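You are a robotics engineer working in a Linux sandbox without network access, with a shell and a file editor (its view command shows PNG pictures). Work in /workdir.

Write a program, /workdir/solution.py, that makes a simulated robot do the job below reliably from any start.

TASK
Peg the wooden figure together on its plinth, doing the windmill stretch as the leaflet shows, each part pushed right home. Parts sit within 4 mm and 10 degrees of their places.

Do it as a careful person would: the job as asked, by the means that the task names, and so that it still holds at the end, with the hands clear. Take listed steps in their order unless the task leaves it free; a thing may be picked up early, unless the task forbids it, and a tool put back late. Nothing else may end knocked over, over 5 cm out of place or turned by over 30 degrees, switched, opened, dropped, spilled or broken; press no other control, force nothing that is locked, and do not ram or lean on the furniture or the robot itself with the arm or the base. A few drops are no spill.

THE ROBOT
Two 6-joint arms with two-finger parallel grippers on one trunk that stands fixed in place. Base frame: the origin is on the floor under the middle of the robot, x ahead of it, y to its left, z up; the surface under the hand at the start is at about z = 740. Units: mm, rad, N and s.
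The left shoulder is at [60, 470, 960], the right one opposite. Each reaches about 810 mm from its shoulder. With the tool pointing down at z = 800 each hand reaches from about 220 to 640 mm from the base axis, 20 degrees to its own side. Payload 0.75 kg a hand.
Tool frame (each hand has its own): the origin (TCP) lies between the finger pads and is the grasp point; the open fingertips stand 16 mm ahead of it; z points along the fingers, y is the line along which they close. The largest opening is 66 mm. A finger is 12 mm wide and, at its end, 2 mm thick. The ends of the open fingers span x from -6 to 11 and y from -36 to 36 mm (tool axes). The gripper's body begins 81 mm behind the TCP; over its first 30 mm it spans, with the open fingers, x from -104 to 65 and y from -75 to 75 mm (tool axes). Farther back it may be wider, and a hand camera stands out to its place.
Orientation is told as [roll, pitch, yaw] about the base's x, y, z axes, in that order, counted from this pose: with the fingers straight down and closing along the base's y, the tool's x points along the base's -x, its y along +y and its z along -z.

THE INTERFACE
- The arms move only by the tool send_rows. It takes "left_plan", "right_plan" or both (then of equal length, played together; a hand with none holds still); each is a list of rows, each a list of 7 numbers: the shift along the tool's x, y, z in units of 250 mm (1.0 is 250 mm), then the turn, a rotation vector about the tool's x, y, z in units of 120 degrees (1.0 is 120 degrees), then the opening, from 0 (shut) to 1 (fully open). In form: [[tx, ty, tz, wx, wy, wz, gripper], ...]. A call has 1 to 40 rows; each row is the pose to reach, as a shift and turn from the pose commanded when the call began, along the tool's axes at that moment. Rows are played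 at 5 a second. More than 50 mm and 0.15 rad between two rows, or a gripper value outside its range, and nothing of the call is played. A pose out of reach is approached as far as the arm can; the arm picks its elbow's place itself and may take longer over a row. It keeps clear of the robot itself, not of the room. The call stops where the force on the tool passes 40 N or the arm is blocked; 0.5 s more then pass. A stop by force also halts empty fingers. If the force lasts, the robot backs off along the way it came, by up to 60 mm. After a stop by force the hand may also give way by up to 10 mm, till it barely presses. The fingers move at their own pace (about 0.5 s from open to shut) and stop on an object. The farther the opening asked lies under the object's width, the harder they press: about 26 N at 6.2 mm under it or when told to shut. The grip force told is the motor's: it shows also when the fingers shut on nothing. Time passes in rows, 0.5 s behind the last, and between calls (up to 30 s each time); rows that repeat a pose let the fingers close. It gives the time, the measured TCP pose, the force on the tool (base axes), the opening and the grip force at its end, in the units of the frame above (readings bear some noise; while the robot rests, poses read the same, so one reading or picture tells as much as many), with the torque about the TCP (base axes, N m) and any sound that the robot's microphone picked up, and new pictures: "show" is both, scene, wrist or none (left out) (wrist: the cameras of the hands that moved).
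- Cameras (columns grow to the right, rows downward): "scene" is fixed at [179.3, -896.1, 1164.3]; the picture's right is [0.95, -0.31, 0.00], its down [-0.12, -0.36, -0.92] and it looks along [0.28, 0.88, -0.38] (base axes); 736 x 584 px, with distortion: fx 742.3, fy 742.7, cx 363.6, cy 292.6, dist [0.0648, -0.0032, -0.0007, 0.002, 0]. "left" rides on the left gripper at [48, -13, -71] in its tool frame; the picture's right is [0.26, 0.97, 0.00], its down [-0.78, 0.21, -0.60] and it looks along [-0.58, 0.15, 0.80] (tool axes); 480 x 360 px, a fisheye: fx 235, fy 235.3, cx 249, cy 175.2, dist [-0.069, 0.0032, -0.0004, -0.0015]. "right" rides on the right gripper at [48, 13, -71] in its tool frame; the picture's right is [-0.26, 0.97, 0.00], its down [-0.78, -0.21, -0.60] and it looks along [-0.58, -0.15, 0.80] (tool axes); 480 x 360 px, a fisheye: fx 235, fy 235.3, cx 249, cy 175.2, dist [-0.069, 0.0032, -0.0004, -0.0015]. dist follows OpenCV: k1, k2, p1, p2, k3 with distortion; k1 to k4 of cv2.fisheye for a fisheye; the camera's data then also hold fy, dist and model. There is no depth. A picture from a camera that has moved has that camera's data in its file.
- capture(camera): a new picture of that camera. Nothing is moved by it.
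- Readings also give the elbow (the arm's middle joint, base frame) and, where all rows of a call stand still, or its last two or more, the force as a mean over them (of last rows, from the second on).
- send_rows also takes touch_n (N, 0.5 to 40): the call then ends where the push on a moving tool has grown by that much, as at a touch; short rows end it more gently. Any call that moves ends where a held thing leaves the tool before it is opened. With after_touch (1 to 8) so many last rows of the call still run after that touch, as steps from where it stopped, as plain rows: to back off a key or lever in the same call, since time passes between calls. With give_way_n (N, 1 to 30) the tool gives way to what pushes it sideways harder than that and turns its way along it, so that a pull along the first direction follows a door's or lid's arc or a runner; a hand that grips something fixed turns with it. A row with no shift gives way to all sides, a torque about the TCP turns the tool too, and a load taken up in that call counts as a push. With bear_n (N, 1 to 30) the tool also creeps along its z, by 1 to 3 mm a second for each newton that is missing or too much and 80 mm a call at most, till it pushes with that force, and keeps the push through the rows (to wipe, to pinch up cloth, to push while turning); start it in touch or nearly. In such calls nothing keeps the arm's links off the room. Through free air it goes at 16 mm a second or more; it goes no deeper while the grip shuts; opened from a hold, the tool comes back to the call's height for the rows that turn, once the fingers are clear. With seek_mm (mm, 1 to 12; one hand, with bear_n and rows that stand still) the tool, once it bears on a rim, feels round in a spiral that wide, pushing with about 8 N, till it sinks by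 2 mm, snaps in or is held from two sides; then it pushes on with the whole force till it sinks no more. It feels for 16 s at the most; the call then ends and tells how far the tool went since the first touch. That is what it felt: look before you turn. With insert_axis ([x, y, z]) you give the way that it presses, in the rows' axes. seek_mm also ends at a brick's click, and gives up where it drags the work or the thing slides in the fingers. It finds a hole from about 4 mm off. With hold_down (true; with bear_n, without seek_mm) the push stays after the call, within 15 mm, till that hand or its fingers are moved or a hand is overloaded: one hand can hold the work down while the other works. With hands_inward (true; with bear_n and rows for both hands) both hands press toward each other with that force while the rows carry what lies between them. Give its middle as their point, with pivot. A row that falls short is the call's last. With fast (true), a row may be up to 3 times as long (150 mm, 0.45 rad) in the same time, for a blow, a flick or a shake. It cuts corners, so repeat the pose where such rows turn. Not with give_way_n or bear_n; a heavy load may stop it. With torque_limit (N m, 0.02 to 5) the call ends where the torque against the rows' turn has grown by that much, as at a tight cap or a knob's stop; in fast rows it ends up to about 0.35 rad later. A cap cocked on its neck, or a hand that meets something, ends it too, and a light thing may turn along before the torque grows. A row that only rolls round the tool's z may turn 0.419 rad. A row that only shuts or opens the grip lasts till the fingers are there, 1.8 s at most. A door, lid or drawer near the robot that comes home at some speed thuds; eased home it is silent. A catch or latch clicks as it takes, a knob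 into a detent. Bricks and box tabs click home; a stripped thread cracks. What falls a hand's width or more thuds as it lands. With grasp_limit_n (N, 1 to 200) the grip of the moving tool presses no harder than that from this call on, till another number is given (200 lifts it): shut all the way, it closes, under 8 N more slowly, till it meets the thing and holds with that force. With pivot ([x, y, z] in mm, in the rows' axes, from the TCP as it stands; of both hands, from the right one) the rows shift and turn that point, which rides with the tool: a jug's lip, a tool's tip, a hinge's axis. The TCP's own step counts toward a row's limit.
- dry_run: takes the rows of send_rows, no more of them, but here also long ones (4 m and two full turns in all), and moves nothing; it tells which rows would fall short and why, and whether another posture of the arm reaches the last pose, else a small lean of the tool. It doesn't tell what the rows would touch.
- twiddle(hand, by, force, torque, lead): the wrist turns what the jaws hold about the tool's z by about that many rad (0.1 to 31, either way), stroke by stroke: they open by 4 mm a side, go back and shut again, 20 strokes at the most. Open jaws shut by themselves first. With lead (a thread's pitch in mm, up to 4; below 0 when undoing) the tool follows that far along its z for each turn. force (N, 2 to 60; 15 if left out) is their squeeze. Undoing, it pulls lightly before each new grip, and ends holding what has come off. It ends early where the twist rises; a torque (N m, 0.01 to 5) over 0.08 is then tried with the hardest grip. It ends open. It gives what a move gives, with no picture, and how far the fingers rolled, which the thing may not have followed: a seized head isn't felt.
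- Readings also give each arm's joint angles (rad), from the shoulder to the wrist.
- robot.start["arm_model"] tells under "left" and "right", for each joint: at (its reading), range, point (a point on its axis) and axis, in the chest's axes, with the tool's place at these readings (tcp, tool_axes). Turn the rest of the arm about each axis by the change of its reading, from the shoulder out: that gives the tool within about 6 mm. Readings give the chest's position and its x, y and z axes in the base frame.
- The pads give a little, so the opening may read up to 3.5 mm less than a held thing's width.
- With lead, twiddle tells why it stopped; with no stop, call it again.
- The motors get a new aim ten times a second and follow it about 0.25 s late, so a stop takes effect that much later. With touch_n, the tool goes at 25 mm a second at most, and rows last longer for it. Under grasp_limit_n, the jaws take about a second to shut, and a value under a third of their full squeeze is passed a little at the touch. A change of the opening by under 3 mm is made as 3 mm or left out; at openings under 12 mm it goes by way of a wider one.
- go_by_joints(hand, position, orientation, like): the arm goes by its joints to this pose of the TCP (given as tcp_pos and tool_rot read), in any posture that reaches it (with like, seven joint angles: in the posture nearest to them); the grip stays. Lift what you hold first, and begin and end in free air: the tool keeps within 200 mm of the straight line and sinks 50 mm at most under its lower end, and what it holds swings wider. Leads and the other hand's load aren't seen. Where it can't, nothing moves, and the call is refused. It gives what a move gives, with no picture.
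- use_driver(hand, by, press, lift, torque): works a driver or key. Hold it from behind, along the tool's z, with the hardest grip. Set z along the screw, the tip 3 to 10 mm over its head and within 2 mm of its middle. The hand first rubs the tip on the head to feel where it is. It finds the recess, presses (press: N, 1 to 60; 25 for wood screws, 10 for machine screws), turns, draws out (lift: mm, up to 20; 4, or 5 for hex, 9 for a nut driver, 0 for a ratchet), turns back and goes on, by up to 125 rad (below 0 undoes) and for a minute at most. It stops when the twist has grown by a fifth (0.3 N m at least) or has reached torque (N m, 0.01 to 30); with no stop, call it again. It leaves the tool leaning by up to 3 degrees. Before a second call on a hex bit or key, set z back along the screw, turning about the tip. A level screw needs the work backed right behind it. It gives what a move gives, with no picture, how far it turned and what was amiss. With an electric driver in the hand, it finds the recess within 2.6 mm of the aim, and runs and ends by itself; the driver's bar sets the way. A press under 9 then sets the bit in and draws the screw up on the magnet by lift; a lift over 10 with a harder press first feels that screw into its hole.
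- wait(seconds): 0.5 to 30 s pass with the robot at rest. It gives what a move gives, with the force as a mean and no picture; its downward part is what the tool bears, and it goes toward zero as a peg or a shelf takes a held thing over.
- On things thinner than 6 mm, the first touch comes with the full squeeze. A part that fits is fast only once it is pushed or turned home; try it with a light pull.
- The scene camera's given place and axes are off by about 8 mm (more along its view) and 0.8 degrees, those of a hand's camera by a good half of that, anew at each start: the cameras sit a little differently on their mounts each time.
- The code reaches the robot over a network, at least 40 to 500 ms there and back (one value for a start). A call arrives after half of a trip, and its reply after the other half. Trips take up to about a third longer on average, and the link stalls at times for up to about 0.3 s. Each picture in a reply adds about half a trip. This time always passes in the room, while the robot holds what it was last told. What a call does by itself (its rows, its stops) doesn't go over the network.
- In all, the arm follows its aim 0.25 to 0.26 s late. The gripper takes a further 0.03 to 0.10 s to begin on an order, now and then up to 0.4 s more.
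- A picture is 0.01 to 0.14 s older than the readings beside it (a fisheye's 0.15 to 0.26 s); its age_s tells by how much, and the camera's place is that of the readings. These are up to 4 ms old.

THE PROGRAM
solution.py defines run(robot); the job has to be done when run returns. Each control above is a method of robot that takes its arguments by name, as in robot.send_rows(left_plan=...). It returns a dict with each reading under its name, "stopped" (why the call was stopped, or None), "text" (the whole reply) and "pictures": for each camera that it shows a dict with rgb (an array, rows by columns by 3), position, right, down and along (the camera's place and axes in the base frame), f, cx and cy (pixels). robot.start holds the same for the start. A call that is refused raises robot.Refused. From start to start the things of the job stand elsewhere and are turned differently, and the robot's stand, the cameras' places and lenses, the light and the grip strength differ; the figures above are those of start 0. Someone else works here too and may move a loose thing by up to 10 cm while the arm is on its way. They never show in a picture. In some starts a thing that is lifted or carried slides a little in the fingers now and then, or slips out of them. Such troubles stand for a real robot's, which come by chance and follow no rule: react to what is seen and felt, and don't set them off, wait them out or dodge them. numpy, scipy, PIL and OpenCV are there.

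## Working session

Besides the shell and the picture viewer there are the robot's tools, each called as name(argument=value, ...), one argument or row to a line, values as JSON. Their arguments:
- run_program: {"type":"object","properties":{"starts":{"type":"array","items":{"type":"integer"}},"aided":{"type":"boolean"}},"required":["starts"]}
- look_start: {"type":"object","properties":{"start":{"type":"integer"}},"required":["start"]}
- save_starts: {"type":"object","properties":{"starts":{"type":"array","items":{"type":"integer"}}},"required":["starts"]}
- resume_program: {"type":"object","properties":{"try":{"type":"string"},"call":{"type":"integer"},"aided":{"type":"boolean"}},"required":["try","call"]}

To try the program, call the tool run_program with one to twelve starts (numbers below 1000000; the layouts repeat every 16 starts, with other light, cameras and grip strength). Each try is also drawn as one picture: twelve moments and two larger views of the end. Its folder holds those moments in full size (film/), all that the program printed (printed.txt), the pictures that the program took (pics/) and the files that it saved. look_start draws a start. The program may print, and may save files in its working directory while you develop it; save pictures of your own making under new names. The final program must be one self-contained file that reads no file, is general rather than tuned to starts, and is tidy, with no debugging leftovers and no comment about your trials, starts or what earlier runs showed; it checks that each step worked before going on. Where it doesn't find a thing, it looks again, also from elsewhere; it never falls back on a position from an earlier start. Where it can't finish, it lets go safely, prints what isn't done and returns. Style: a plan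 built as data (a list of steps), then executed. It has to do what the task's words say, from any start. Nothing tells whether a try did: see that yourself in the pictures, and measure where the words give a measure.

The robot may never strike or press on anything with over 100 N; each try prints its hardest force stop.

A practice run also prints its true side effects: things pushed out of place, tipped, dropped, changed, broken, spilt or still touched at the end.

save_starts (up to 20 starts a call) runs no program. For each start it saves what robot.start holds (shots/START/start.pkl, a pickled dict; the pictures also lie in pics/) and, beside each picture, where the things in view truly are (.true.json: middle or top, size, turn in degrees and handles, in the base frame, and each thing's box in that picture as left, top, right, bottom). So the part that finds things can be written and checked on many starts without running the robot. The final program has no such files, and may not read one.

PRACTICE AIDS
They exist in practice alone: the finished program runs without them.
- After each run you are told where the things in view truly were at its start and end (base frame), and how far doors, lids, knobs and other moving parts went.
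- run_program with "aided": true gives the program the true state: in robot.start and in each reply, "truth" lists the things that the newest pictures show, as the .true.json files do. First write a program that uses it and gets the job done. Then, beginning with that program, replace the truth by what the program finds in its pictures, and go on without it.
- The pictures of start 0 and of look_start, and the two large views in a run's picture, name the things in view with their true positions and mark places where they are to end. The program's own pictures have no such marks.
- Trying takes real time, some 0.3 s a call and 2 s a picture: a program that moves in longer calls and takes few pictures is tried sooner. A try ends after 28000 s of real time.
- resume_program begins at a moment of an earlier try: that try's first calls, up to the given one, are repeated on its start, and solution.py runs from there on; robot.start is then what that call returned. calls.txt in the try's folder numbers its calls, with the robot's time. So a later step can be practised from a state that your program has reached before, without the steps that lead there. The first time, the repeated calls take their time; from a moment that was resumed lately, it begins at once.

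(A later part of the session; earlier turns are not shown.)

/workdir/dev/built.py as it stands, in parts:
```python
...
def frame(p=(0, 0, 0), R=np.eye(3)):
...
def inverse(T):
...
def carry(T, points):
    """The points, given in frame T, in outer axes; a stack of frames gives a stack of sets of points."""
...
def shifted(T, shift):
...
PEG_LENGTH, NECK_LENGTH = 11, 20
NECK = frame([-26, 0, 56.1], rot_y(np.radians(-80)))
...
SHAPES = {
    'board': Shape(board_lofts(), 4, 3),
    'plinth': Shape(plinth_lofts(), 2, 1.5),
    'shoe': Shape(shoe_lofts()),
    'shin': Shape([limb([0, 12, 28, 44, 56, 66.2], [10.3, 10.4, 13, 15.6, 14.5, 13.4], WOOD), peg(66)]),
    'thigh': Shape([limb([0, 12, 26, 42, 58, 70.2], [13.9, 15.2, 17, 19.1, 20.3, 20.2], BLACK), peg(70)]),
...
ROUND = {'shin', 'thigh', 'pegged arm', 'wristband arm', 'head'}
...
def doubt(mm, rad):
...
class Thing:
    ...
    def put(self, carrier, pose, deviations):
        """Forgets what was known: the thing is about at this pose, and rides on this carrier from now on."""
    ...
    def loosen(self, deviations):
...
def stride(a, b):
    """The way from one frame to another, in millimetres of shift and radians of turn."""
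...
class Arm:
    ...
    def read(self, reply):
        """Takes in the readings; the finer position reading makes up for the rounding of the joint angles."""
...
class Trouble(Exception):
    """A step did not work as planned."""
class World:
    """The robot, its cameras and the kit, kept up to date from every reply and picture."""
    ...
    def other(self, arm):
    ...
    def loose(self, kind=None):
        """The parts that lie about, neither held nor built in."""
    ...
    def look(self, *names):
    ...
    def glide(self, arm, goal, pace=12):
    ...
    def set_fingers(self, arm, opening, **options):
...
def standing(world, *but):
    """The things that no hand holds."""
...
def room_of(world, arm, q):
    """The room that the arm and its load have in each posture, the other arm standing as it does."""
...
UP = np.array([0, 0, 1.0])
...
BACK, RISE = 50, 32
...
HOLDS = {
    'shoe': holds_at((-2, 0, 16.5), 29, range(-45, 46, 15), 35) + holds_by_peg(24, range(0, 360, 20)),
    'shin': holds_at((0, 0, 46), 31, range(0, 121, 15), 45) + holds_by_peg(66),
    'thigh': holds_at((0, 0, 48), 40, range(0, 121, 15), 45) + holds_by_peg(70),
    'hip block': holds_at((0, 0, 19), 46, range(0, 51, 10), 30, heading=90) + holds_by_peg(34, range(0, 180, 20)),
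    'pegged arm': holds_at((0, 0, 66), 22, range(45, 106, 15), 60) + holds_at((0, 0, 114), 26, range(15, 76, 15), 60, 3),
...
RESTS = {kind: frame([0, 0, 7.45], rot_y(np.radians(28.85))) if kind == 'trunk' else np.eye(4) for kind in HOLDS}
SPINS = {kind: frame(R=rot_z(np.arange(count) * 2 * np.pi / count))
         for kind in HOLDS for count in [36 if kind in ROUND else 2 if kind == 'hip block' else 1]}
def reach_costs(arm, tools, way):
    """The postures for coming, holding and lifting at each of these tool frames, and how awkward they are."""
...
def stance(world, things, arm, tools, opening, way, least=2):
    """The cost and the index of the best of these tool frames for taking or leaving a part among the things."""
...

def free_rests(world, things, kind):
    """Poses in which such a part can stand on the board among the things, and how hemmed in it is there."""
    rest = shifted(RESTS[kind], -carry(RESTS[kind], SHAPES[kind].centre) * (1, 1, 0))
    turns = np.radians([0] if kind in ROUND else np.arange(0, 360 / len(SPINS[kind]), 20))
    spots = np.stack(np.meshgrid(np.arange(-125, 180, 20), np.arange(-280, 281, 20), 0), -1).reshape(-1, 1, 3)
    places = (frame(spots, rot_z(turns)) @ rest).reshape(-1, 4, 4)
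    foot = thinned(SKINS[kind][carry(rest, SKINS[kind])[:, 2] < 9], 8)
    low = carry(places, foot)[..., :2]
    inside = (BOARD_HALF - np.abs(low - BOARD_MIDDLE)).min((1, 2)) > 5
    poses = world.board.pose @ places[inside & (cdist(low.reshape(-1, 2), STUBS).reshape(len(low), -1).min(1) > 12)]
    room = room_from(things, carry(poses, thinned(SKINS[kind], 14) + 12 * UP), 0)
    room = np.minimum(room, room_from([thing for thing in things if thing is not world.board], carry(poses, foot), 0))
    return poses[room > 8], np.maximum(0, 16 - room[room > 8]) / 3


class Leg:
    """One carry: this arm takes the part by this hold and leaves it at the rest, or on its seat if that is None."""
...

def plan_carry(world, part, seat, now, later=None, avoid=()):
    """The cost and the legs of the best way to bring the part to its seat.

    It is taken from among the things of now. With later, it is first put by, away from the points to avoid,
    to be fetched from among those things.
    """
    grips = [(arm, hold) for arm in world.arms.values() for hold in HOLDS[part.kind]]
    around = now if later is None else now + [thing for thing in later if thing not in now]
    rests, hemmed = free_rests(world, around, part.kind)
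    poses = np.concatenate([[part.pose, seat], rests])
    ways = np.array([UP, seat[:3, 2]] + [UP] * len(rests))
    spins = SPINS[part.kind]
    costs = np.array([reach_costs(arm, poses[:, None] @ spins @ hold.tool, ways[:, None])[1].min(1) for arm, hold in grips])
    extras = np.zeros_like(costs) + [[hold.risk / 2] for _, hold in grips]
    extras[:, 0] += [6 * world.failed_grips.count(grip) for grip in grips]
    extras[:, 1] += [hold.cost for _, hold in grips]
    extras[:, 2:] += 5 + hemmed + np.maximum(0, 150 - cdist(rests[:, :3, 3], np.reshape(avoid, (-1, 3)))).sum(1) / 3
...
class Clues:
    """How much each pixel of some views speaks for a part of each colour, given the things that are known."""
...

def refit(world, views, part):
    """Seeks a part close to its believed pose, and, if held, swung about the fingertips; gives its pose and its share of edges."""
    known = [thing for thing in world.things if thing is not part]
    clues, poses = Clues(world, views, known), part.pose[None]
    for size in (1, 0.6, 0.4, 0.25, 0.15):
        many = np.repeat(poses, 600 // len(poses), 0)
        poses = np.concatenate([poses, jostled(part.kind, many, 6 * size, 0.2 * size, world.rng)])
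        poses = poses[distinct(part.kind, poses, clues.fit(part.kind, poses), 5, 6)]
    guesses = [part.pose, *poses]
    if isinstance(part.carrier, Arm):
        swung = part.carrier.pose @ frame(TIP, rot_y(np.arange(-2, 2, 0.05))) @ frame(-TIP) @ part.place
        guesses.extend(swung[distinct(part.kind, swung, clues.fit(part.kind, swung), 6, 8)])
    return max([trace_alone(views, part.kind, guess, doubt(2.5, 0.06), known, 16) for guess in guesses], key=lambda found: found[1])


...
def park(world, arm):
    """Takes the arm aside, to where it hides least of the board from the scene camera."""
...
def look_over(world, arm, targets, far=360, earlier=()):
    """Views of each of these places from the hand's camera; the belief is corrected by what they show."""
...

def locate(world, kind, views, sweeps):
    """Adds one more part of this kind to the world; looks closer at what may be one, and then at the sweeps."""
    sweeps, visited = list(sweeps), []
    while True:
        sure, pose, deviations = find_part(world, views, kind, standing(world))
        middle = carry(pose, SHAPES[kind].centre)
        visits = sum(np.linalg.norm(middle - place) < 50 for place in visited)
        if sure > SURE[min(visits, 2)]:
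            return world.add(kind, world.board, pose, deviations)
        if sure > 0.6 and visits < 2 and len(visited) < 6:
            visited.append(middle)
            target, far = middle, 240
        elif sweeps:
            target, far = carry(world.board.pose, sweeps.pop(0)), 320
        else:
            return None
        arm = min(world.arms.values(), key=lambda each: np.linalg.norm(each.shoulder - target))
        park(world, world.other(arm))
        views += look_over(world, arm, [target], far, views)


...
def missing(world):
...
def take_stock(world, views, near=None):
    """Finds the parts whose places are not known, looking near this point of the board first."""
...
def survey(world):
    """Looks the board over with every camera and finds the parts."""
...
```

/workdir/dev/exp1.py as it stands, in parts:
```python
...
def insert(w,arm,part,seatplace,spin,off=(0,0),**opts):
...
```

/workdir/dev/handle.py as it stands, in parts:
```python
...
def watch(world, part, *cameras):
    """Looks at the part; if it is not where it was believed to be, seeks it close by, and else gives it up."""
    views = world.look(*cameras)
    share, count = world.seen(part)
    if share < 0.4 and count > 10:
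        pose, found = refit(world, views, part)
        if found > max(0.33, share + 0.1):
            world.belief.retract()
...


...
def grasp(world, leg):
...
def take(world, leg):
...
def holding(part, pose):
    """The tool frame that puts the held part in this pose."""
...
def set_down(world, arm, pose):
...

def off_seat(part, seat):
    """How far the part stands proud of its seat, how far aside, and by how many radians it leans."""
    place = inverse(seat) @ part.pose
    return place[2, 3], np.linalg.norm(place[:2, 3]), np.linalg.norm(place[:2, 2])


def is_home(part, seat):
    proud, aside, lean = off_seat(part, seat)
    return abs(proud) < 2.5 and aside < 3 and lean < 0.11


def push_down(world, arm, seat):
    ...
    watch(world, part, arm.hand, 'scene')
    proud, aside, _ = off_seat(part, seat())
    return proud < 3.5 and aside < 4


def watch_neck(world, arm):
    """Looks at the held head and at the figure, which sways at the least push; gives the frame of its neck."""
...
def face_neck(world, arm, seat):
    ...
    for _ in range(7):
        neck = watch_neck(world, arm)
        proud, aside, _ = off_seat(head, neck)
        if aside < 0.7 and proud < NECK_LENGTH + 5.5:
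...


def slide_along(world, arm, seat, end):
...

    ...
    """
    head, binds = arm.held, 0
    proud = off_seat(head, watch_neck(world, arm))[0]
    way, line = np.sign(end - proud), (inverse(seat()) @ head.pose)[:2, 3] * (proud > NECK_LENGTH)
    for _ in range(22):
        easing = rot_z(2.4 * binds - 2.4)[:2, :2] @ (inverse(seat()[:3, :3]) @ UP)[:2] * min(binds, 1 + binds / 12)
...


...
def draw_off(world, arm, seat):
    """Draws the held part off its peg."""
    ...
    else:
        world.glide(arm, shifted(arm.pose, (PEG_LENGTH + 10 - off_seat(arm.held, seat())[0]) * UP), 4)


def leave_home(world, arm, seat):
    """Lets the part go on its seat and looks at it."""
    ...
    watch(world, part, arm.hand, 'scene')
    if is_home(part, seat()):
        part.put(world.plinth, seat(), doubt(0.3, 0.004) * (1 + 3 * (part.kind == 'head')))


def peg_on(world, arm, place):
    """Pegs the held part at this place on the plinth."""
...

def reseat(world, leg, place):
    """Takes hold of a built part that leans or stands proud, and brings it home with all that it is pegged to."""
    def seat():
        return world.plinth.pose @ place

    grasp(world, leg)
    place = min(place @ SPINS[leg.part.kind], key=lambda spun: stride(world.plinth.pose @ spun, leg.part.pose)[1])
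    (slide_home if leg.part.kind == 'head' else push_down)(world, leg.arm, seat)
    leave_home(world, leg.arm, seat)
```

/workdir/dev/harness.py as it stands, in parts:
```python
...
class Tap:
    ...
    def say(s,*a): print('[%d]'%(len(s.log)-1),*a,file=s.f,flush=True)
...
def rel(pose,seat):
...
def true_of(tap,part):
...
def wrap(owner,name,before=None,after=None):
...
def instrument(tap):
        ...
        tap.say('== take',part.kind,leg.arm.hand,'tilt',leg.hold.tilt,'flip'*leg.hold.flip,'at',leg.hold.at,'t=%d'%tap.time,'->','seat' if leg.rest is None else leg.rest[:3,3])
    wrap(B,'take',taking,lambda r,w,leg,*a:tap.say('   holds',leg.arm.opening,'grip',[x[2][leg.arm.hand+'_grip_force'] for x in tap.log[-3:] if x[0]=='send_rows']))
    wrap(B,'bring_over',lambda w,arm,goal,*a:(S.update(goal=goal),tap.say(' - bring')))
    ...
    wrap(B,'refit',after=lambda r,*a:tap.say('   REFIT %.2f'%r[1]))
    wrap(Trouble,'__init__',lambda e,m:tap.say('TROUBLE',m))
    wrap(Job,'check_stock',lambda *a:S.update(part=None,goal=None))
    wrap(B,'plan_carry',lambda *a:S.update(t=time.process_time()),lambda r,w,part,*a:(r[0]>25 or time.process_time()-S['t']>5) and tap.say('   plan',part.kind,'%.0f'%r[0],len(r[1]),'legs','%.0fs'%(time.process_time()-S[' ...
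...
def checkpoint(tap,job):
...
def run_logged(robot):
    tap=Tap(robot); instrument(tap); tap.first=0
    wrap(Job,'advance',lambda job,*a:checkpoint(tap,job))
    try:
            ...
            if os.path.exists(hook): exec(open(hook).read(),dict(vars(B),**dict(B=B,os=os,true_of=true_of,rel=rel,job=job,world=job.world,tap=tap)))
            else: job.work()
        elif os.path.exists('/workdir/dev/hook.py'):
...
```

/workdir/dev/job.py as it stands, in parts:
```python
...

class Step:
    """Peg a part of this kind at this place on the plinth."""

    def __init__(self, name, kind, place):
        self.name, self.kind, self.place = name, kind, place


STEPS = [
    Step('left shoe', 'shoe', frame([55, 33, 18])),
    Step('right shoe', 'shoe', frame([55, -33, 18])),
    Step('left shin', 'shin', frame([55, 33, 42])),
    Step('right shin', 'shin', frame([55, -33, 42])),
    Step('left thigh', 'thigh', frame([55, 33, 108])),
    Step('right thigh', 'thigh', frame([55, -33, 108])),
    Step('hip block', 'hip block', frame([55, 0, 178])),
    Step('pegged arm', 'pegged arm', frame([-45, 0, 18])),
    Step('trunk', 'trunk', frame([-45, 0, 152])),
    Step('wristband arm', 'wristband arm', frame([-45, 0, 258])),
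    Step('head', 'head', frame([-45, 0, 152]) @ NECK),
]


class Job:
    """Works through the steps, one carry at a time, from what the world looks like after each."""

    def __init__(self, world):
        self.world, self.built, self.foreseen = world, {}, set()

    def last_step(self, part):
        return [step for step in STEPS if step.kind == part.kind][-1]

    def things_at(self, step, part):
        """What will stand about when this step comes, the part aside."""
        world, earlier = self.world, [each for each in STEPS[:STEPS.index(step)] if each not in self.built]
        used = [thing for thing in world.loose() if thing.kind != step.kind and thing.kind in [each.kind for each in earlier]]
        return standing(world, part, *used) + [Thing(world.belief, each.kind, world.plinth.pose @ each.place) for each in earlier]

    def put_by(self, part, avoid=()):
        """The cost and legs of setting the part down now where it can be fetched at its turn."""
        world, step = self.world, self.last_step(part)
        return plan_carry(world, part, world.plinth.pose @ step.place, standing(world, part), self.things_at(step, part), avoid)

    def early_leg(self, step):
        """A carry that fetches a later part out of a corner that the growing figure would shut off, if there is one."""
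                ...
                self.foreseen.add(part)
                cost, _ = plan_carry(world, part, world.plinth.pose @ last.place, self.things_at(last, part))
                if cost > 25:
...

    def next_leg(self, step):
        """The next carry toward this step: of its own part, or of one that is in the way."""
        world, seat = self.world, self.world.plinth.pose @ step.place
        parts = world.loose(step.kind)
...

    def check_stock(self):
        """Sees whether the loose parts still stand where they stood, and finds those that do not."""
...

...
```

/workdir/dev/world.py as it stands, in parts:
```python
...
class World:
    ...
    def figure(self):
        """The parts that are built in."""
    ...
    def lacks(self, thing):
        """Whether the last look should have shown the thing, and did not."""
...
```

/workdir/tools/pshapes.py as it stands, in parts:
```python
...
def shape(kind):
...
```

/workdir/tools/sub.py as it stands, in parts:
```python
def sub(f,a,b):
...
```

```bash
cd /workdir && python3 - <<'E'
import sys; sys.path.insert(0,'tools')
from sub import sub
sub('handle.py','''    head, binds = arm.held, 0
    proud = off_seat(head, watch_neck(world, arm))[0]
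    way, line = np.sign(end - proud), (inverse(seat()) @ head.pose)[:2, 3] * (proud > NECK_LENGTH)
''','''    head, neck, binds = arm.held, watch_neck(world, arm), 0
    proud = off_seat(head, neck)[0]
    way, line = np.sign(end - proud), (inverse(seat()) @ neck)[:2, 3] * (proud > NECK_LENGTH)
''')
sub('handle.py','''def reseat(world, leg, place):
    """Takes hold of a built part that leans or stands proud, and brings it home with all that it is pegged to."""
    def seat():
        return world.plinth.pose @ place

    grasp(world, leg)
    place = min(place @ SPINS[leg.part.kind], key=lambda spun: stride(world.plinth.pose @ spun, leg.part.pose)[1])
    (slide_home if leg.part.kind == 'head' else push_down)(world, leg.arm, seat)
    leave_home(world, leg.arm, seat)
''','''def reseat(world, leg, place, bare):
    """Takes hold of a built part that leans or stands proud, and brings it home with all that it is pegged to."""
    def seat():
        return world.plinth.pose @ place

    arm, part = leg.arm, leg.part
    grasp(world, leg)
    place = min(place @ SPINS[part.kind], key=lambda spun: stride(world.plinth.pose @ spun, part.pose)[1])
    if (slide_home if part.kind == 'head' else push_down)(world, arm, seat) or not bare:
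        leave_home(world, arm, seat)
    else:
        draw_off(world, arm, seat)
        peg_on(world, arm, place)


def put_away(world, arm):
    """Sets the held part down on a free spot: as it should stand, or else as it hangs in the fingers."""
    part = arm.held
    hanging = frame(R=(inverse(world.board.pose) @ part.pose)[:3, :3])
    for rest in (RESTS[part.kind], shifted(hanging, -carry(hanging, part.shape.points)[:, 2].min() * UP)):
        rests, hemmed = free_rests(world, standing(world), part.kind, rest)
        tools = holding(part, rests[:, None] @ SPINS[part.kind])
        for i in np.argsort(reach_costs(arm, tools, UP)[1].min(1) + hemmed)[:200]:
            if stance(world, standing(world), arm, tools[i], arm.opening + 16, UP)[0] < 9:
                return set_down(world, arm, rests[i])
    raise Trouble(f'there is no place for the {part.kind}')


def clear_hand(world, arm):
    """Empties the hand and takes it aside."""
    if arm.held is not None:
        world.set_fingers(arm, 0)
        if arm.opening > 3:
            put_away(world, arm)
        else:
            world.things.remove(arm.held)
            arm.held = None
    if arm.opening_asked == 0:
        world.set_fingers(arm, arm.opening + 24)
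    if room_of(world, arm, arm.q[None])[0] < 15:
        world.glide(arm, arm.pose @ frame([0, 0, -BACK]))
        world.look(arm.hand, 'scene')
    park(world, arm)
''')
sub('holds.py','''def free_rests(world, things, kind):
    """Poses in which such a part can stand on the board among the things, and how hemmed in it is there."""
    rest = shifted(RESTS[kind], -carry(RESTS[kind], SHAPES[kind].centre) * (1, 1, 0))
    turns = np.radians([0] if kind in ROUND else np.arange(0, 360 / len(SPINS[kind]), 20))
''','''def free_rests(world, things, kind, rest):
    """Poses in which such a part can rest like this on the board among the things, and how hemmed in it is there."""
    rest = shifted(rest, -carry(rest, SHAPES[kind].centre) * (1, 1, 0))
    turns = np.radians(np.arange(0, 360 / len(SPINS[kind]) if rest[2, 2] > 0.99 else 360, 20))
''')
sub('holds.py','''free_rests(world, around, part.kind)''','''free_rests(world, around, part.kind, RESTS[part.kind])''')
sub('holds.py','''def plan_carry(''','''def plan_hold(world, part):
    """The best way to take hold of a built part where it stands, if there is one."""
    best, spins = (np.inf, None), SPINS[part.kind]
    for arm in world.arms.values():
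        for hold in HOLDS[part.kind]:
            extra = hold.cost + 6 * world.failed_grips.count((arm, hold))
            if extra < best[0]:
                cost, i = stance(world, standing(world, part), arm, part.pose @ spins @ hold.tool, hold.opening, 0 * UP)
                if cost + extra < best[0]:
                    best = cost + extra, Leg(part, arm, hold, spins[i], None)
    return best[1]


def plan_carry(''')
sub('find.py','''        arm = min(world.arms.values(), key=lambda each: np.linalg.norm(each.shoulder - target))
        park(world, world.other(arm))
        views += look_over(world, arm, [target], far, views)
''','''        views += look_at(world, target, far, views)
''')
sub('find.py','''def locate(''','''def look_at(world, target, far, earlier):
    """A view of the place from the nearer hand, and from another side than the earlier views."""
    arm = min(world.arms.values(), key=lambda each: np.linalg.norm(each.shoulder - target))
    park(world, world.other(arm))
    return look_over(world, arm, [target], far, earlier)


def locate(''')
s=open('dev/job.py').read()
a=s.index('class Step'); b=s.index('    def last_step')
s=s[:a]+'''class Step:
    """Peg a part of this kind at this place on the plinth, on the parts of these earlier steps."""

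    def __init__(self, name, kind, place, *below):
        self.name, self.kind, self.place, self.below = name, kind, place, below


STEPS = [
    Step('left shoe', 'shoe', frame([55, 33, 18])),
    Step('right shoe', 'shoe', frame([55, -33, 18])),
    Step('left shin', 'shin', frame([55, 33, 42]), 'left shoe'),
    Step('right shin', 'shin', frame([55, -33, 42]), 'right shoe'),
    Step('left thigh', 'thigh', frame([55, 33, 108]), 'left shin'),
    Step('right thigh', 'thigh', frame([55, -33, 108]), 'right shin'),
    Step('hip block', 'hip block', frame([55, 0, 178]), 'left thigh', 'right thigh'),
    Step('pegged arm', 'pegged arm', frame([-45, 0, 18])),
    Step('trunk', 'trunk', frame([-45, 0, 152]), 'hip block', 'pegged arm'),
    Step('wristband arm', 'wristband arm', frame([-45, 0, 258]), 'trunk'),
    Step('head', 'head', frame([-45, 0, 152]) @ NECK, 'trunk'),
]
MOST_MOVES, MOST_TROUBLES = 70, 20


class Job:
    """Works through the steps, one carry at a time, from what the world looks like after each."""

    def __init__(self, world):
        self.world, self.built, self.foreseen = world, {}, set()

    def seat(self, step):
        return self.world.plinth.pose @ step.place

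    def resting_on(self, step):
        return [each for each in self.built if step.name in each.below]

    def astray(self):
        """The built steps whose parts are not home."""
        return [step for step, part in self.built.items() if not is_home(part, self.seat(step))]

    def undone(self):
        return [step for step in STEPS if step not in self.built or step in self.astray()]

'''+s[b:]
a=s.index('    def check_stock')
s=s[:a]+'''    def inspect(self):
        """Looks closely at what is built, and takes back the steps whose parts have come off."""
        world, views, lost = self.world, [], []
        for part in self.built.values():
            part.loosen(doubt(3, 0.03))
        for _ in range(2):
            views += look_at(world, np.mean([part.middle for part in self.built.values()], 0), 300, views)
        for arm in world.arms.values():
            park(world, arm)
        views += world.look('scene')
        for step in sorted(self.built, key=STEPS.index):
            part = self.built[step]
            pegs = [carry(self.built[each].pose @ inverse(each.place), step.place[:3, 3] * (each.kind == 'trunk' or UP) + each.place[:3, 3] * (1, 1, 0) * (each.kind != 'trunk'))
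                    for each in self.built if each.name in step.below and each not in lost]
        return views

    def check(self):
        """Sees whether all parts still stand where they stood, and finds those that do not."""
        world = self.world
        self.built = {step: part for step, part in self.built.items() if part in world.figure()}
        for part in world.loose():
            part.loosen(doubt([0.3, 0.3, 0], [0, 0, 0.01]))
        views = world.look('scene')
        for part in [part for part in world.loose() if world.lacks(part)]:
            world.things.remove(part)
        if self.astray() or any(map(world.lacks, world.figure())) or len(self.built) == len(STEPS):
            views = self.inspect()
        if missing(world):
            take_stock(world, views)

    def mend(self):
        """Brings home what leans or stands proud, by the highest limb that can be reached."""
        world = self.world
        for step in sorted(self.astray(), key=lambda each: (STEPS.index(each) > 7, abs(STEPS.index(each) - 7))):
            leg = plan_hold(world, self.built[step])
            if leg is not None:
                world.failed_grips.append((leg.arm, leg.hold))
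                return reseat(world, leg, step.place, not self.resting_on(step))
        raise Trouble('the figure leans and cannot be reached')

    def advance(self, step):
        world = self.world
        leg = self.early_leg(step) or self.next_leg(step)
        world.failed_grips.append((leg.arm, leg.hold))
        take(world, leg)
        if leg.rest is None:
            self.built[step] = leg.part
            peg_on(world, leg.arm, step.place)
        else:
            set_down(world, leg.arm, leg.rest)
        world.failed_grips.pop()

    def clear_hands(self):
        for arm in self.world.arms.values():
            clear_hand(self.world, arm)

    def work(self):
        troubles, hands_clear = 0, True
        for _ in range(MOST_MOVES):
            try:
                if not hands_clear:
                    self.clear_hands()
                hands_clear = True
                self.check()
                if not self.undone() or troubles > MOST_TROUBLES:
                    return
                if self.astray():
                    self.mend()
                else:
                    self.advance(self.undone()[0])
            except (Trouble, self.world.robot.Refused) as trouble:
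                print(f'trouble: {trouble}')
                troubles, hands_clear = troubles + 1, False


def run(robot):
    world = World(robot)
    job = Job(world)
    survey(world)
    job.work()
    job.clear_hands()
    print('not done: ' + ', '.join(step.name for step in job.undone()) if job.undone() else 'the figure is built')
'''
a=s.index('''        for step in sorted(self.built, key=STEPS.index):'''); b=s.index('''    def check(self)''')
s=s[:a]+'''        for step in sorted(self.built, key=STEPS.index):
            part = self.built[step]
            poses = [part.pose] + [self.carried_by(each, step) for each in self.built if each.name in step.below and each not in lost]
            pose, share = refit(world, views, part, poses)
            proud, aside, lean = off_seat(pose, self.seat(step))
            if share > 0.25 and max(abs(proud) / 20, aside / 40, lean / 0.35) < 1:
                part.put(world.plinth, pose, doubt(0.7, 0.01))
            else:
                lost.append(step)
        for step in reversed(lost):
            if self.resting_on(step):
                self.built[step].put(world.plinth, self.seat(step), doubt(1, 0.01))
            else:
                world.things.remove(self.built.pop(step))
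        return views

'''+s[b:]
s=s.replace('''    def inspect(self):''','''    def carried_by(self, support, step):
        """Where the part of the step would be if it had swayed with the part that bears it."""
        pose, place = self.built[support].pose, support.place
        height = step.place[2, 3] - place[2, 3]
        return shifted(self.seat(step), (pose - self.seat(support))[:3] @ (0, 0, height, 1))

    def inspect(self):''')
s=s.replace("is_home(part, self.seat(step))","is_home(part.pose, self.seat(step))").replace("world.plinth.pose @ step.place, standing","self.seat(step), standing").replace("world.plinth.pose @ last.place","self.seat(last)").replace("self.world, self.world.plinth.pose @ step.place","self.world, self.seat(step)").replace("world.plinth.pose @ each.place)","self.seat(each))")
open('dev/job.py','w').write(s)
s=open('dev/handle.py').read()
s=s.replace("def off_seat(part, seat):","def off_seat(pose, seat):").replace("How far the part stands proud","How far a part in this pose stands proud").replace("place = inverse(seat) @ part.pose\n","place = inverse(seat) @ pose\n").replace("def is_home(part, seat):\n    proud, aside, lean = off_seat(part, seat)","def is_home(pose, seat):\n    proud, aside, lean = off_seat(pose, seat)")
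s=s.replace("off_seat(part, seat())","off_seat(part.pose, seat())").replace("off_seat(head, watch_neck(world, arm))[0]","off_seat(head.pose, neck)[0]").replace("off_seat(head, ","off_seat(head.pose, ").replace("off_seat(arm.held, ","off_seat(arm.held.pose, ").replace("is_home(part, seat())","is_home(part.pose, seat())")
s=s.replace("        before, proud = proud, off_seat(head.pose, neck)[0]","        neck = watch_neck(world, arm)\n        before, proud = proud, off_seat(head.pose, neck)[0]")
s=s.replace("refit(world, views, part)","refit(world, views, part, [part.pose])")
open('dev/handle.py','w').write(s)
sub('find.py','''def refit(world, views, part):
    """Seeks a part close to its believed pose, and''','''def refit(world, views, part, near):
    """Seeks a part close to these poses, and''')
sub('find.py','''Clues(world, views, known), part.pose[None]''','''Clues(world, views, known), np.array(near)''')
sub('find.py','''guesses = [part.pose, *poses]''','''guesses = [*near, *poses]''')
s=open('dev/harness.py').read()
s=s.replace("wrap(B,'take',taking,","wrap(B,'grasp',taking,").replace("wrap(Job,'check_stock',","wrap(Job,'check',").replace("wrap(Job,'advance',lambda job,*a:checkpoint(tap,job))","wrap(Job,'check',lambda job,*a:checkpoint(tap,job))")
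s=s.replace("    wrap(Trouble,","    wrap(Job,'inspect',lambda j:tap.say('INSPECT'),lambda r,j:[tap.say('   built',s.name,rel(p.pose,j.seat(s))[:5],true_of(tap,p)) for s,p in j.built.items() if np.abs(rel(p.pose,j.seat(s))[:5]).max()>1.5])\n    wrap(B,'reseat',lambda *a:tap.say('RESEAT'))\n    wrap(B,'watch_neck',after=lambda r,w,arm:tap.say('   neck',rel(arm.held.pose,r)[:5],'sway',(inverse(w.plinth.pose)@r-STEPS[-1].place)[:3,3]))\n    wrap(Trouble,")
s=s.replace("else: job.work()","else: job.work(); job.clear_hands(); print([s.name for s in job.undone()])")
open('dev/harness.py','w').write(s)
E
python3 tools/build.py; cd dev; python3 -c "import harness"; grep -n "off_seat\|is_home" built.py | wc -l; cd ..; echo /workdir/runs/016_start18/ck_314.pkl > dev/resume.txt
```

```text
2064 lines
12
```

resume_program(
  try="016_start18",
  call=314,
  aided=true,
)

```text
start 18: the program ran to its end; ended at 638 s after 131 calls; force stops 0; side effects: none; picture: runs/027_start18/film.png
truly, at the start (base frame, mm): toy shoe middle [361.0, -4.0, 766.0], turned 36.0 degrees; toy shoe middle [276.0, -243.0, 766.0], turned -169.0 degrees; figure shin middle [503.0, 110.0, 787.0], turned 5.0 degrees; figure shin middle [337.0, -311.0, 787.0], turned 165.0 degrees; figure thigh middle [392.0, 118.0, 789.0], turned 145.0 degrees; figure thigh middle [424.0, -465.0, 789.0], turned -139.0 degrees; hip block middle [549.0, -339.0, 771.0], turned -111.0 degrees; pegged arm middle [550.0, 90.0, 821.0], turned -90.0 degrees; figure trunk middle [498.0, 0.0, 807.0], turned -90.0 degrees; wristband arm middle [560.0, -430.0, 813.0], turned -90.0 degrees; figure head middle [549.0, -166.0, 780.0], turned 129.0 degrees; weighted plinth middle [410.0, -175.0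, 763.0], turned -90.0 degrees; figure kit board middle [435.0, -175.0, 778.0], turned -90.0 degrees; kneading disc middle [320.0, -575.0, 751.0], turned -90.0 degrees; kneading disc middle [438.0, -575.0, 751.0], turned -90.0 degrees; idler gear middle [545.0, -560.0, 750.0], turned -90.0 degrees
truly, at the end (base frame, mm): toy shoe middle [451.0, -208.0, 784.0], turned -90.0 degrees; toy shoe middle [451.0, -142.0, 784.0], turned -90.0 degrees; figure shin middle [466.0, -208.0, 829.0], turned 171.0 degrees; figure shin middle [465.0, -142.0, 829.0], turned -158.0 degrees; figure thigh middle [466.0, -208.0, 897.0], turned -138.0 degrees; figure thigh middle [465.0, -142.0, 897.0], turned -79.0 degrees; hip block middle [466.0, -175.0, 949.0], turned -90.0 degrees; pegged arm middle [365.0, -175.0, 839.0], turned -82.0 degrees; figure trunk middle [404.0, -175.0, 959.0], turned -90.0 degrees; wristband arm middle [366.0, -175.0, 1071.0], turned -32.0 degrees; figure head middle [308.0, -176.0, 962.0], turned 161.0 degrees; kneading disc middle [320.0, -575.0, 751.0], turned -90.0 degrees; kneading disc middle [438.0, -575.0, 751.0], turned -90.0 degrees; massage knob middle [291.0, -670.0, 753.0], turned 90.0 degrees; massage knob middle [291.0, -730.0, 753.0], turned 90.0 degrees; idler gear middle [545.0, -560.0, 750.0], turned -90.0 degrees
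[]
```

```bash
cd /workdir && python3 tools/brief.py 027 | cut -c1-170 | tail -90
```

```text
[315] look 
[315] == take trunk right tilt 35 at (33, 0, 50) t=0 -> seat
[325] look 107/155 trunk grip[1.5 0.4 -0.7 -0.2 0.3 0. ] true [499 0 807] yaw0 tilt0 foot749 
[325] holds 65.2 grip [32.5, 32.6]
[330] look 111/154 trunk grip[1.2 0.5 0.1 -0.4 -0.4 0. ] true [495 -3 825] yaw0 tilt1 foot766 
[341] look 120/153 82/103 trunk rel[0.4 0.1 14. -0.3 0.2 -0.1] grip[1.2 0.6 -0.1 -0.3 -0.4 0.1] true [405 -175 973] yaw0 tilt1 foot914 
[342] press [-0.2 0. 0.6] open 65.2 trunk rel[0.7 1.2 0.9 -0.1 -0.3 -0.1]
[343] press [-0.7 -0.8 6.6] open 65.2 trunk rel[0.6 0.8 0.5 -0.1 -0.2 -0.1]
[344] press [-1.9 -2.3 3.3] open 65.2 trunk rel[0.7 0.9 0.5 -0.1 -0.2 -0.1]
[346] look 117/156 75/94 trunk rel[0. 0.8 0.6 0.3 -0.2 -0.1] grip[1.3 0.5 -0.4 -0.3 -0. 0.1] true [405 -175 960] yaw0 tilt0 foot901 
[349] plinth [0.4 -0.2 0.3 -0. -0. 0.1] true [410 -175 763] yaw0 tilt0 foot749
[352] look 
[352] == take wristband arm right tilt 60 at (0, 0, 62) t=514 -> seat
[363] look 97/111 wristband arm grip[0.8 -0.3 -0. 0.1 -0.1 -0.4] true [560 -430 813] yaw0 tilt0 foot749 
[363] holds 19.4 grip [33.3, 32.4]
[366] look 102/113 wristband arm grip[0.5 -0.3 0.1 0.2 -0. -0.4] true [559 -432 844] yaw0 tilt1 foot779 
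[373] look 100/111 wristband arm rel[0. -0.5 20.2 -0.6 0.2 -0.2] grip[0.4 -0.3 0.5 0.8 -0.2 0.2] true [365 -176 1091] yaw58 tilt1 foot1027 
[374] press [-3. -1.3 6.7] open 19.4 wristband arm rel[1.3 -1.1 0.1 0. 0.5 0.4]
[375] press [-5. -2.6 6.1] open 19.4 wristband arm rel[1.4 -1.5 0.2 0.1 0.7 0.4]
[377] look 98/112 64/68 wristband arm rel[0.6 -0.5 0.4 0.6 0.1 0.2] grip[0.7 -0.1 -0.2 0.8 0.6 0.4] true [367 -174 1071] yaw58 tilt1 foot1007 
[379] plinth [0.7 -0.2 0.3 -0. -0. 0.1] true [410 -175 763] yaw0 tilt0 foot749
[382] look 
[382] == take head right tilt 45 at (0, 0, 26) t=551 -> seat
[386] look 64/75 head tilt0.1 true [549 -166 780] yaw219 tilt0 foot749 BAD plinth:26/99
[386] RECONSIDER plinth [0. 0. 0.] 0.26 99
[388] look 64/76 head tilt0.1 true [549 -166 780] yaw219 tilt0 foot749 BAD plinth:20/78
[388] RECONSIDER plinth [0. 0. 0.] 0.26 78
[391] look 46/53 head grip[-0.7 0.1 -1.4 0.2 0.4 0.2] true [550 -165 780] yaw219 tilt1 foot749 
[391] RECONSIDER plinth [-6.4 4.1 0.5] 0.92 79
[391] holds 41.0 grip [33.0, 32.7]
[395] look 46/55 head grip[-1.1 0.1 -1.2 0.3 0. 0. ] true [547 -167 808] yaw218 tilt1 foot776 BAD shoe:2/33
[402] look 42/52 18/24 head rel[2.6 1.6 28. 0. -0.2 -0.1] grip[-0.8 0. -1. 0.2 0.9 -0.2] true [280 -173 969] yaw268 tilt79 foot942 
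[402] neck [1.8 2.4 28.4 0. -0.1] sway [0.4 -0. 0. ]
[405] look 40/51 17/23 head rel[-1.3 -0.4 22. -0.1 -0.6 -0. ] grip[-0.8 0. -1. 0.1 0.9 -0.2] true [285 -177 965] yaw268 tilt79 foot938 
[405] neck [-1.1 -0.7 22.5 0.1 -0.6] sway [0.5 -0.1 -0. ]
[408] look 43/53 19/27 head rel[1.8 -0.4 21. -0.1 -0.3 -0.5] grip[-0.8 0.1 -1. -0. 0.8 -0.3] true [287 -175 968] yaw264 tilt79 foot940 
[408] neck [1.8 0.4 21.5 -0. -0.3] sway [0.5 -0.1 -0.1]
[411] look 42/53 20/24 head rel[0.1 -0.7 21.6 -0.1 -0.2 -0.3] grip[-0.9 0.1 -1. -0.2 0.8 -0.4] true [286 -176 966] yaw264 tilt79 foot939 
[411] neck [0.4 -0.5 22.1 0. -0.1] sway [0.5 -0.1 -0.1]
[413] look 38/53 20/23 head rel[0. -0.7 21.7 -0.1 -0.2 -0.1] grip[-0.9 0.1 -1. -0.2 0.9 -0.5] true [286 -176 966] yaw265 tilt79 foot939 
[413] neck [0.3 -0.7 22.2 -0. -0.3] sway [0.5 0.1 -0.1]
[416] look 39/56 22/26 head rel[-0.2 0.1 18.8 -0.5 -1.1 -0.3] grip[-0.9 0.1 -1. -0.3 0.8 -0.6] true [289 -176 965] yaw263 tilt79 foot938 
[416] neck [-0.2 -0.1 19.1 -0.1 -1.2] sway [0.3 0.1 -0.1]
[419] look 39/54 16/23 head rel[-0.1 -0. 15.6 -0.5 -1.3 -0.9] grip[-0.9 0.1 -1. -0.5 0.8 -0.7] true [292 -176 965] yaw259 tilt79 foot937 
[419] neck [-0.4 -0.2 17. -0.1 -1.4] sway [1.5 0.2 0.1]
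[422] look 42/55 21/26 head rel[0.7 -0.2 12.4 -1.1 -1.2 -1.5] grip[-0.9 0.1 -1.1 -0.6 1.3 -0.7] true [296 -176 965] yaw254 tilt81 foot937 
[422] neck [-0.5 -0.2 16.7 -0.8 -1.5] sway [4.4 0.3 0.3]
[425] look 42/54 17/22 head rel[1.5 -2. 9.3 -1.1 -0.8 -1.9] grip[-0.8 0.1 -1.2 -0.6 1.6 -0.6] true [299 -178 966] yaw252 tilt80 foot938 
[425] neck [1. -0.7 11.5 -1. -1. ] sway [2.4 -0.7 0.6]
[428] look 43/54 16/21 head rel[-0.1 -1.5 6.2 -1.7 -1.7 -2.2] grip[-0.7 0.1 -1.2 -0.6 1.7 -0.6] true [301 -178 963] yaw250 tilt81 foot936 
[428] neck [-0.1 -0.3 6.8 -1.2 -2. ] sway [0.6 -1.1 0.4]
[431] look 39/54 15/23 head rel[0.1 -0.2 2.2 -0. -0.1 -0.1] grip[-0.8 0.2 -1.3 -0.6 1.6 -0.6] true [305 -176 963] yaw262 tilt79 foot935 
[431] neck [-0.1 -0.3 2.5 -0. -0.1] sway [0.3 0.1 0.2]
[434] look 42/55 17/21 head rel[-0.2 0.2 -0.9 -0.4 -0.7 -0.6] grip[-0.8 0.2 -1.5 -0.6 1.7 -0.7] true [308 -176 962] yaw259 tilt80 foot935 
[434] neck [-0.5 0.1 -0.2 -0.2 -0.8] sway [0.7 0. 0. ]
[436] plinth [-0.2 -0.2 0.4 -0. -0. 0.2] true [410 -175 763] yaw0 tilt0 foot749
[439] look 
[439] INSPECT
[445] look 
[445] REFIT 0.65
[445] REFIT 0.57
[445] REFIT 0.64
[445] REFIT 0.77
[445] REFIT 0.69
[445] REFIT 0.78
[445] REFIT 0.43
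[445] REFIT 0.88
[445] REFIT 0.81
[445] REFIT 0.87
[445] REFIT 0.82
[445] built left shoe [0.9 -1.5 -1.2 1.3 -0. ] true [451 -142 784] yaw0 tilt0 foot767
[445] built right shoe [0. -2.6 -1.1 2.4 4.2] true [451 -208 784] yaw0 tilt0 foot767
```

```bash
cd /workdir; cat solution.py; ls dev tools; wc -l dev/*.py
```

```text
import sys; sys.path.insert(0,'/workdir/dev')
from harness import run_logged as run
dev:
__pycache__
arm.py
belief.py
built.py
cam.py
exp1.py
find.py
geom.py
handle.py
harness.py
holds.py
job.py
kit.py
lib.py
resume.txt
room.py
tap.py
world.py

tools:
P.json
armfit.py
armfit2.py
ba.py
bp.pkl
brief.py
build.py
findtest.py
finger.pkl
fingerfit.py
fingerfit2.py
fitshape.py
fittrunk.py
hook_grip.py
hull.npy
mont.py
moves.py
ortho.py
ov.py
plantest.py
plot.py
poses.pkl
pshapes.py
sub.py
summ.py
tiny.py
   172 dev/arm.py
   112 dev/belief.py
  2064 dev/built.py
   223 dev/cam.py
    70 dev/exp1.py
   309 dev/find.py
   232 dev/geom.py
   303 dev/handle.py
   121 dev/harness.py
   165 dev/holds.py
   190 dev/job.py
    88 dev/kit.py
    78 dev/lib.py
   129 dev/room.py
    39 dev/tap.py
   141 dev/world.py
  4436 total
```

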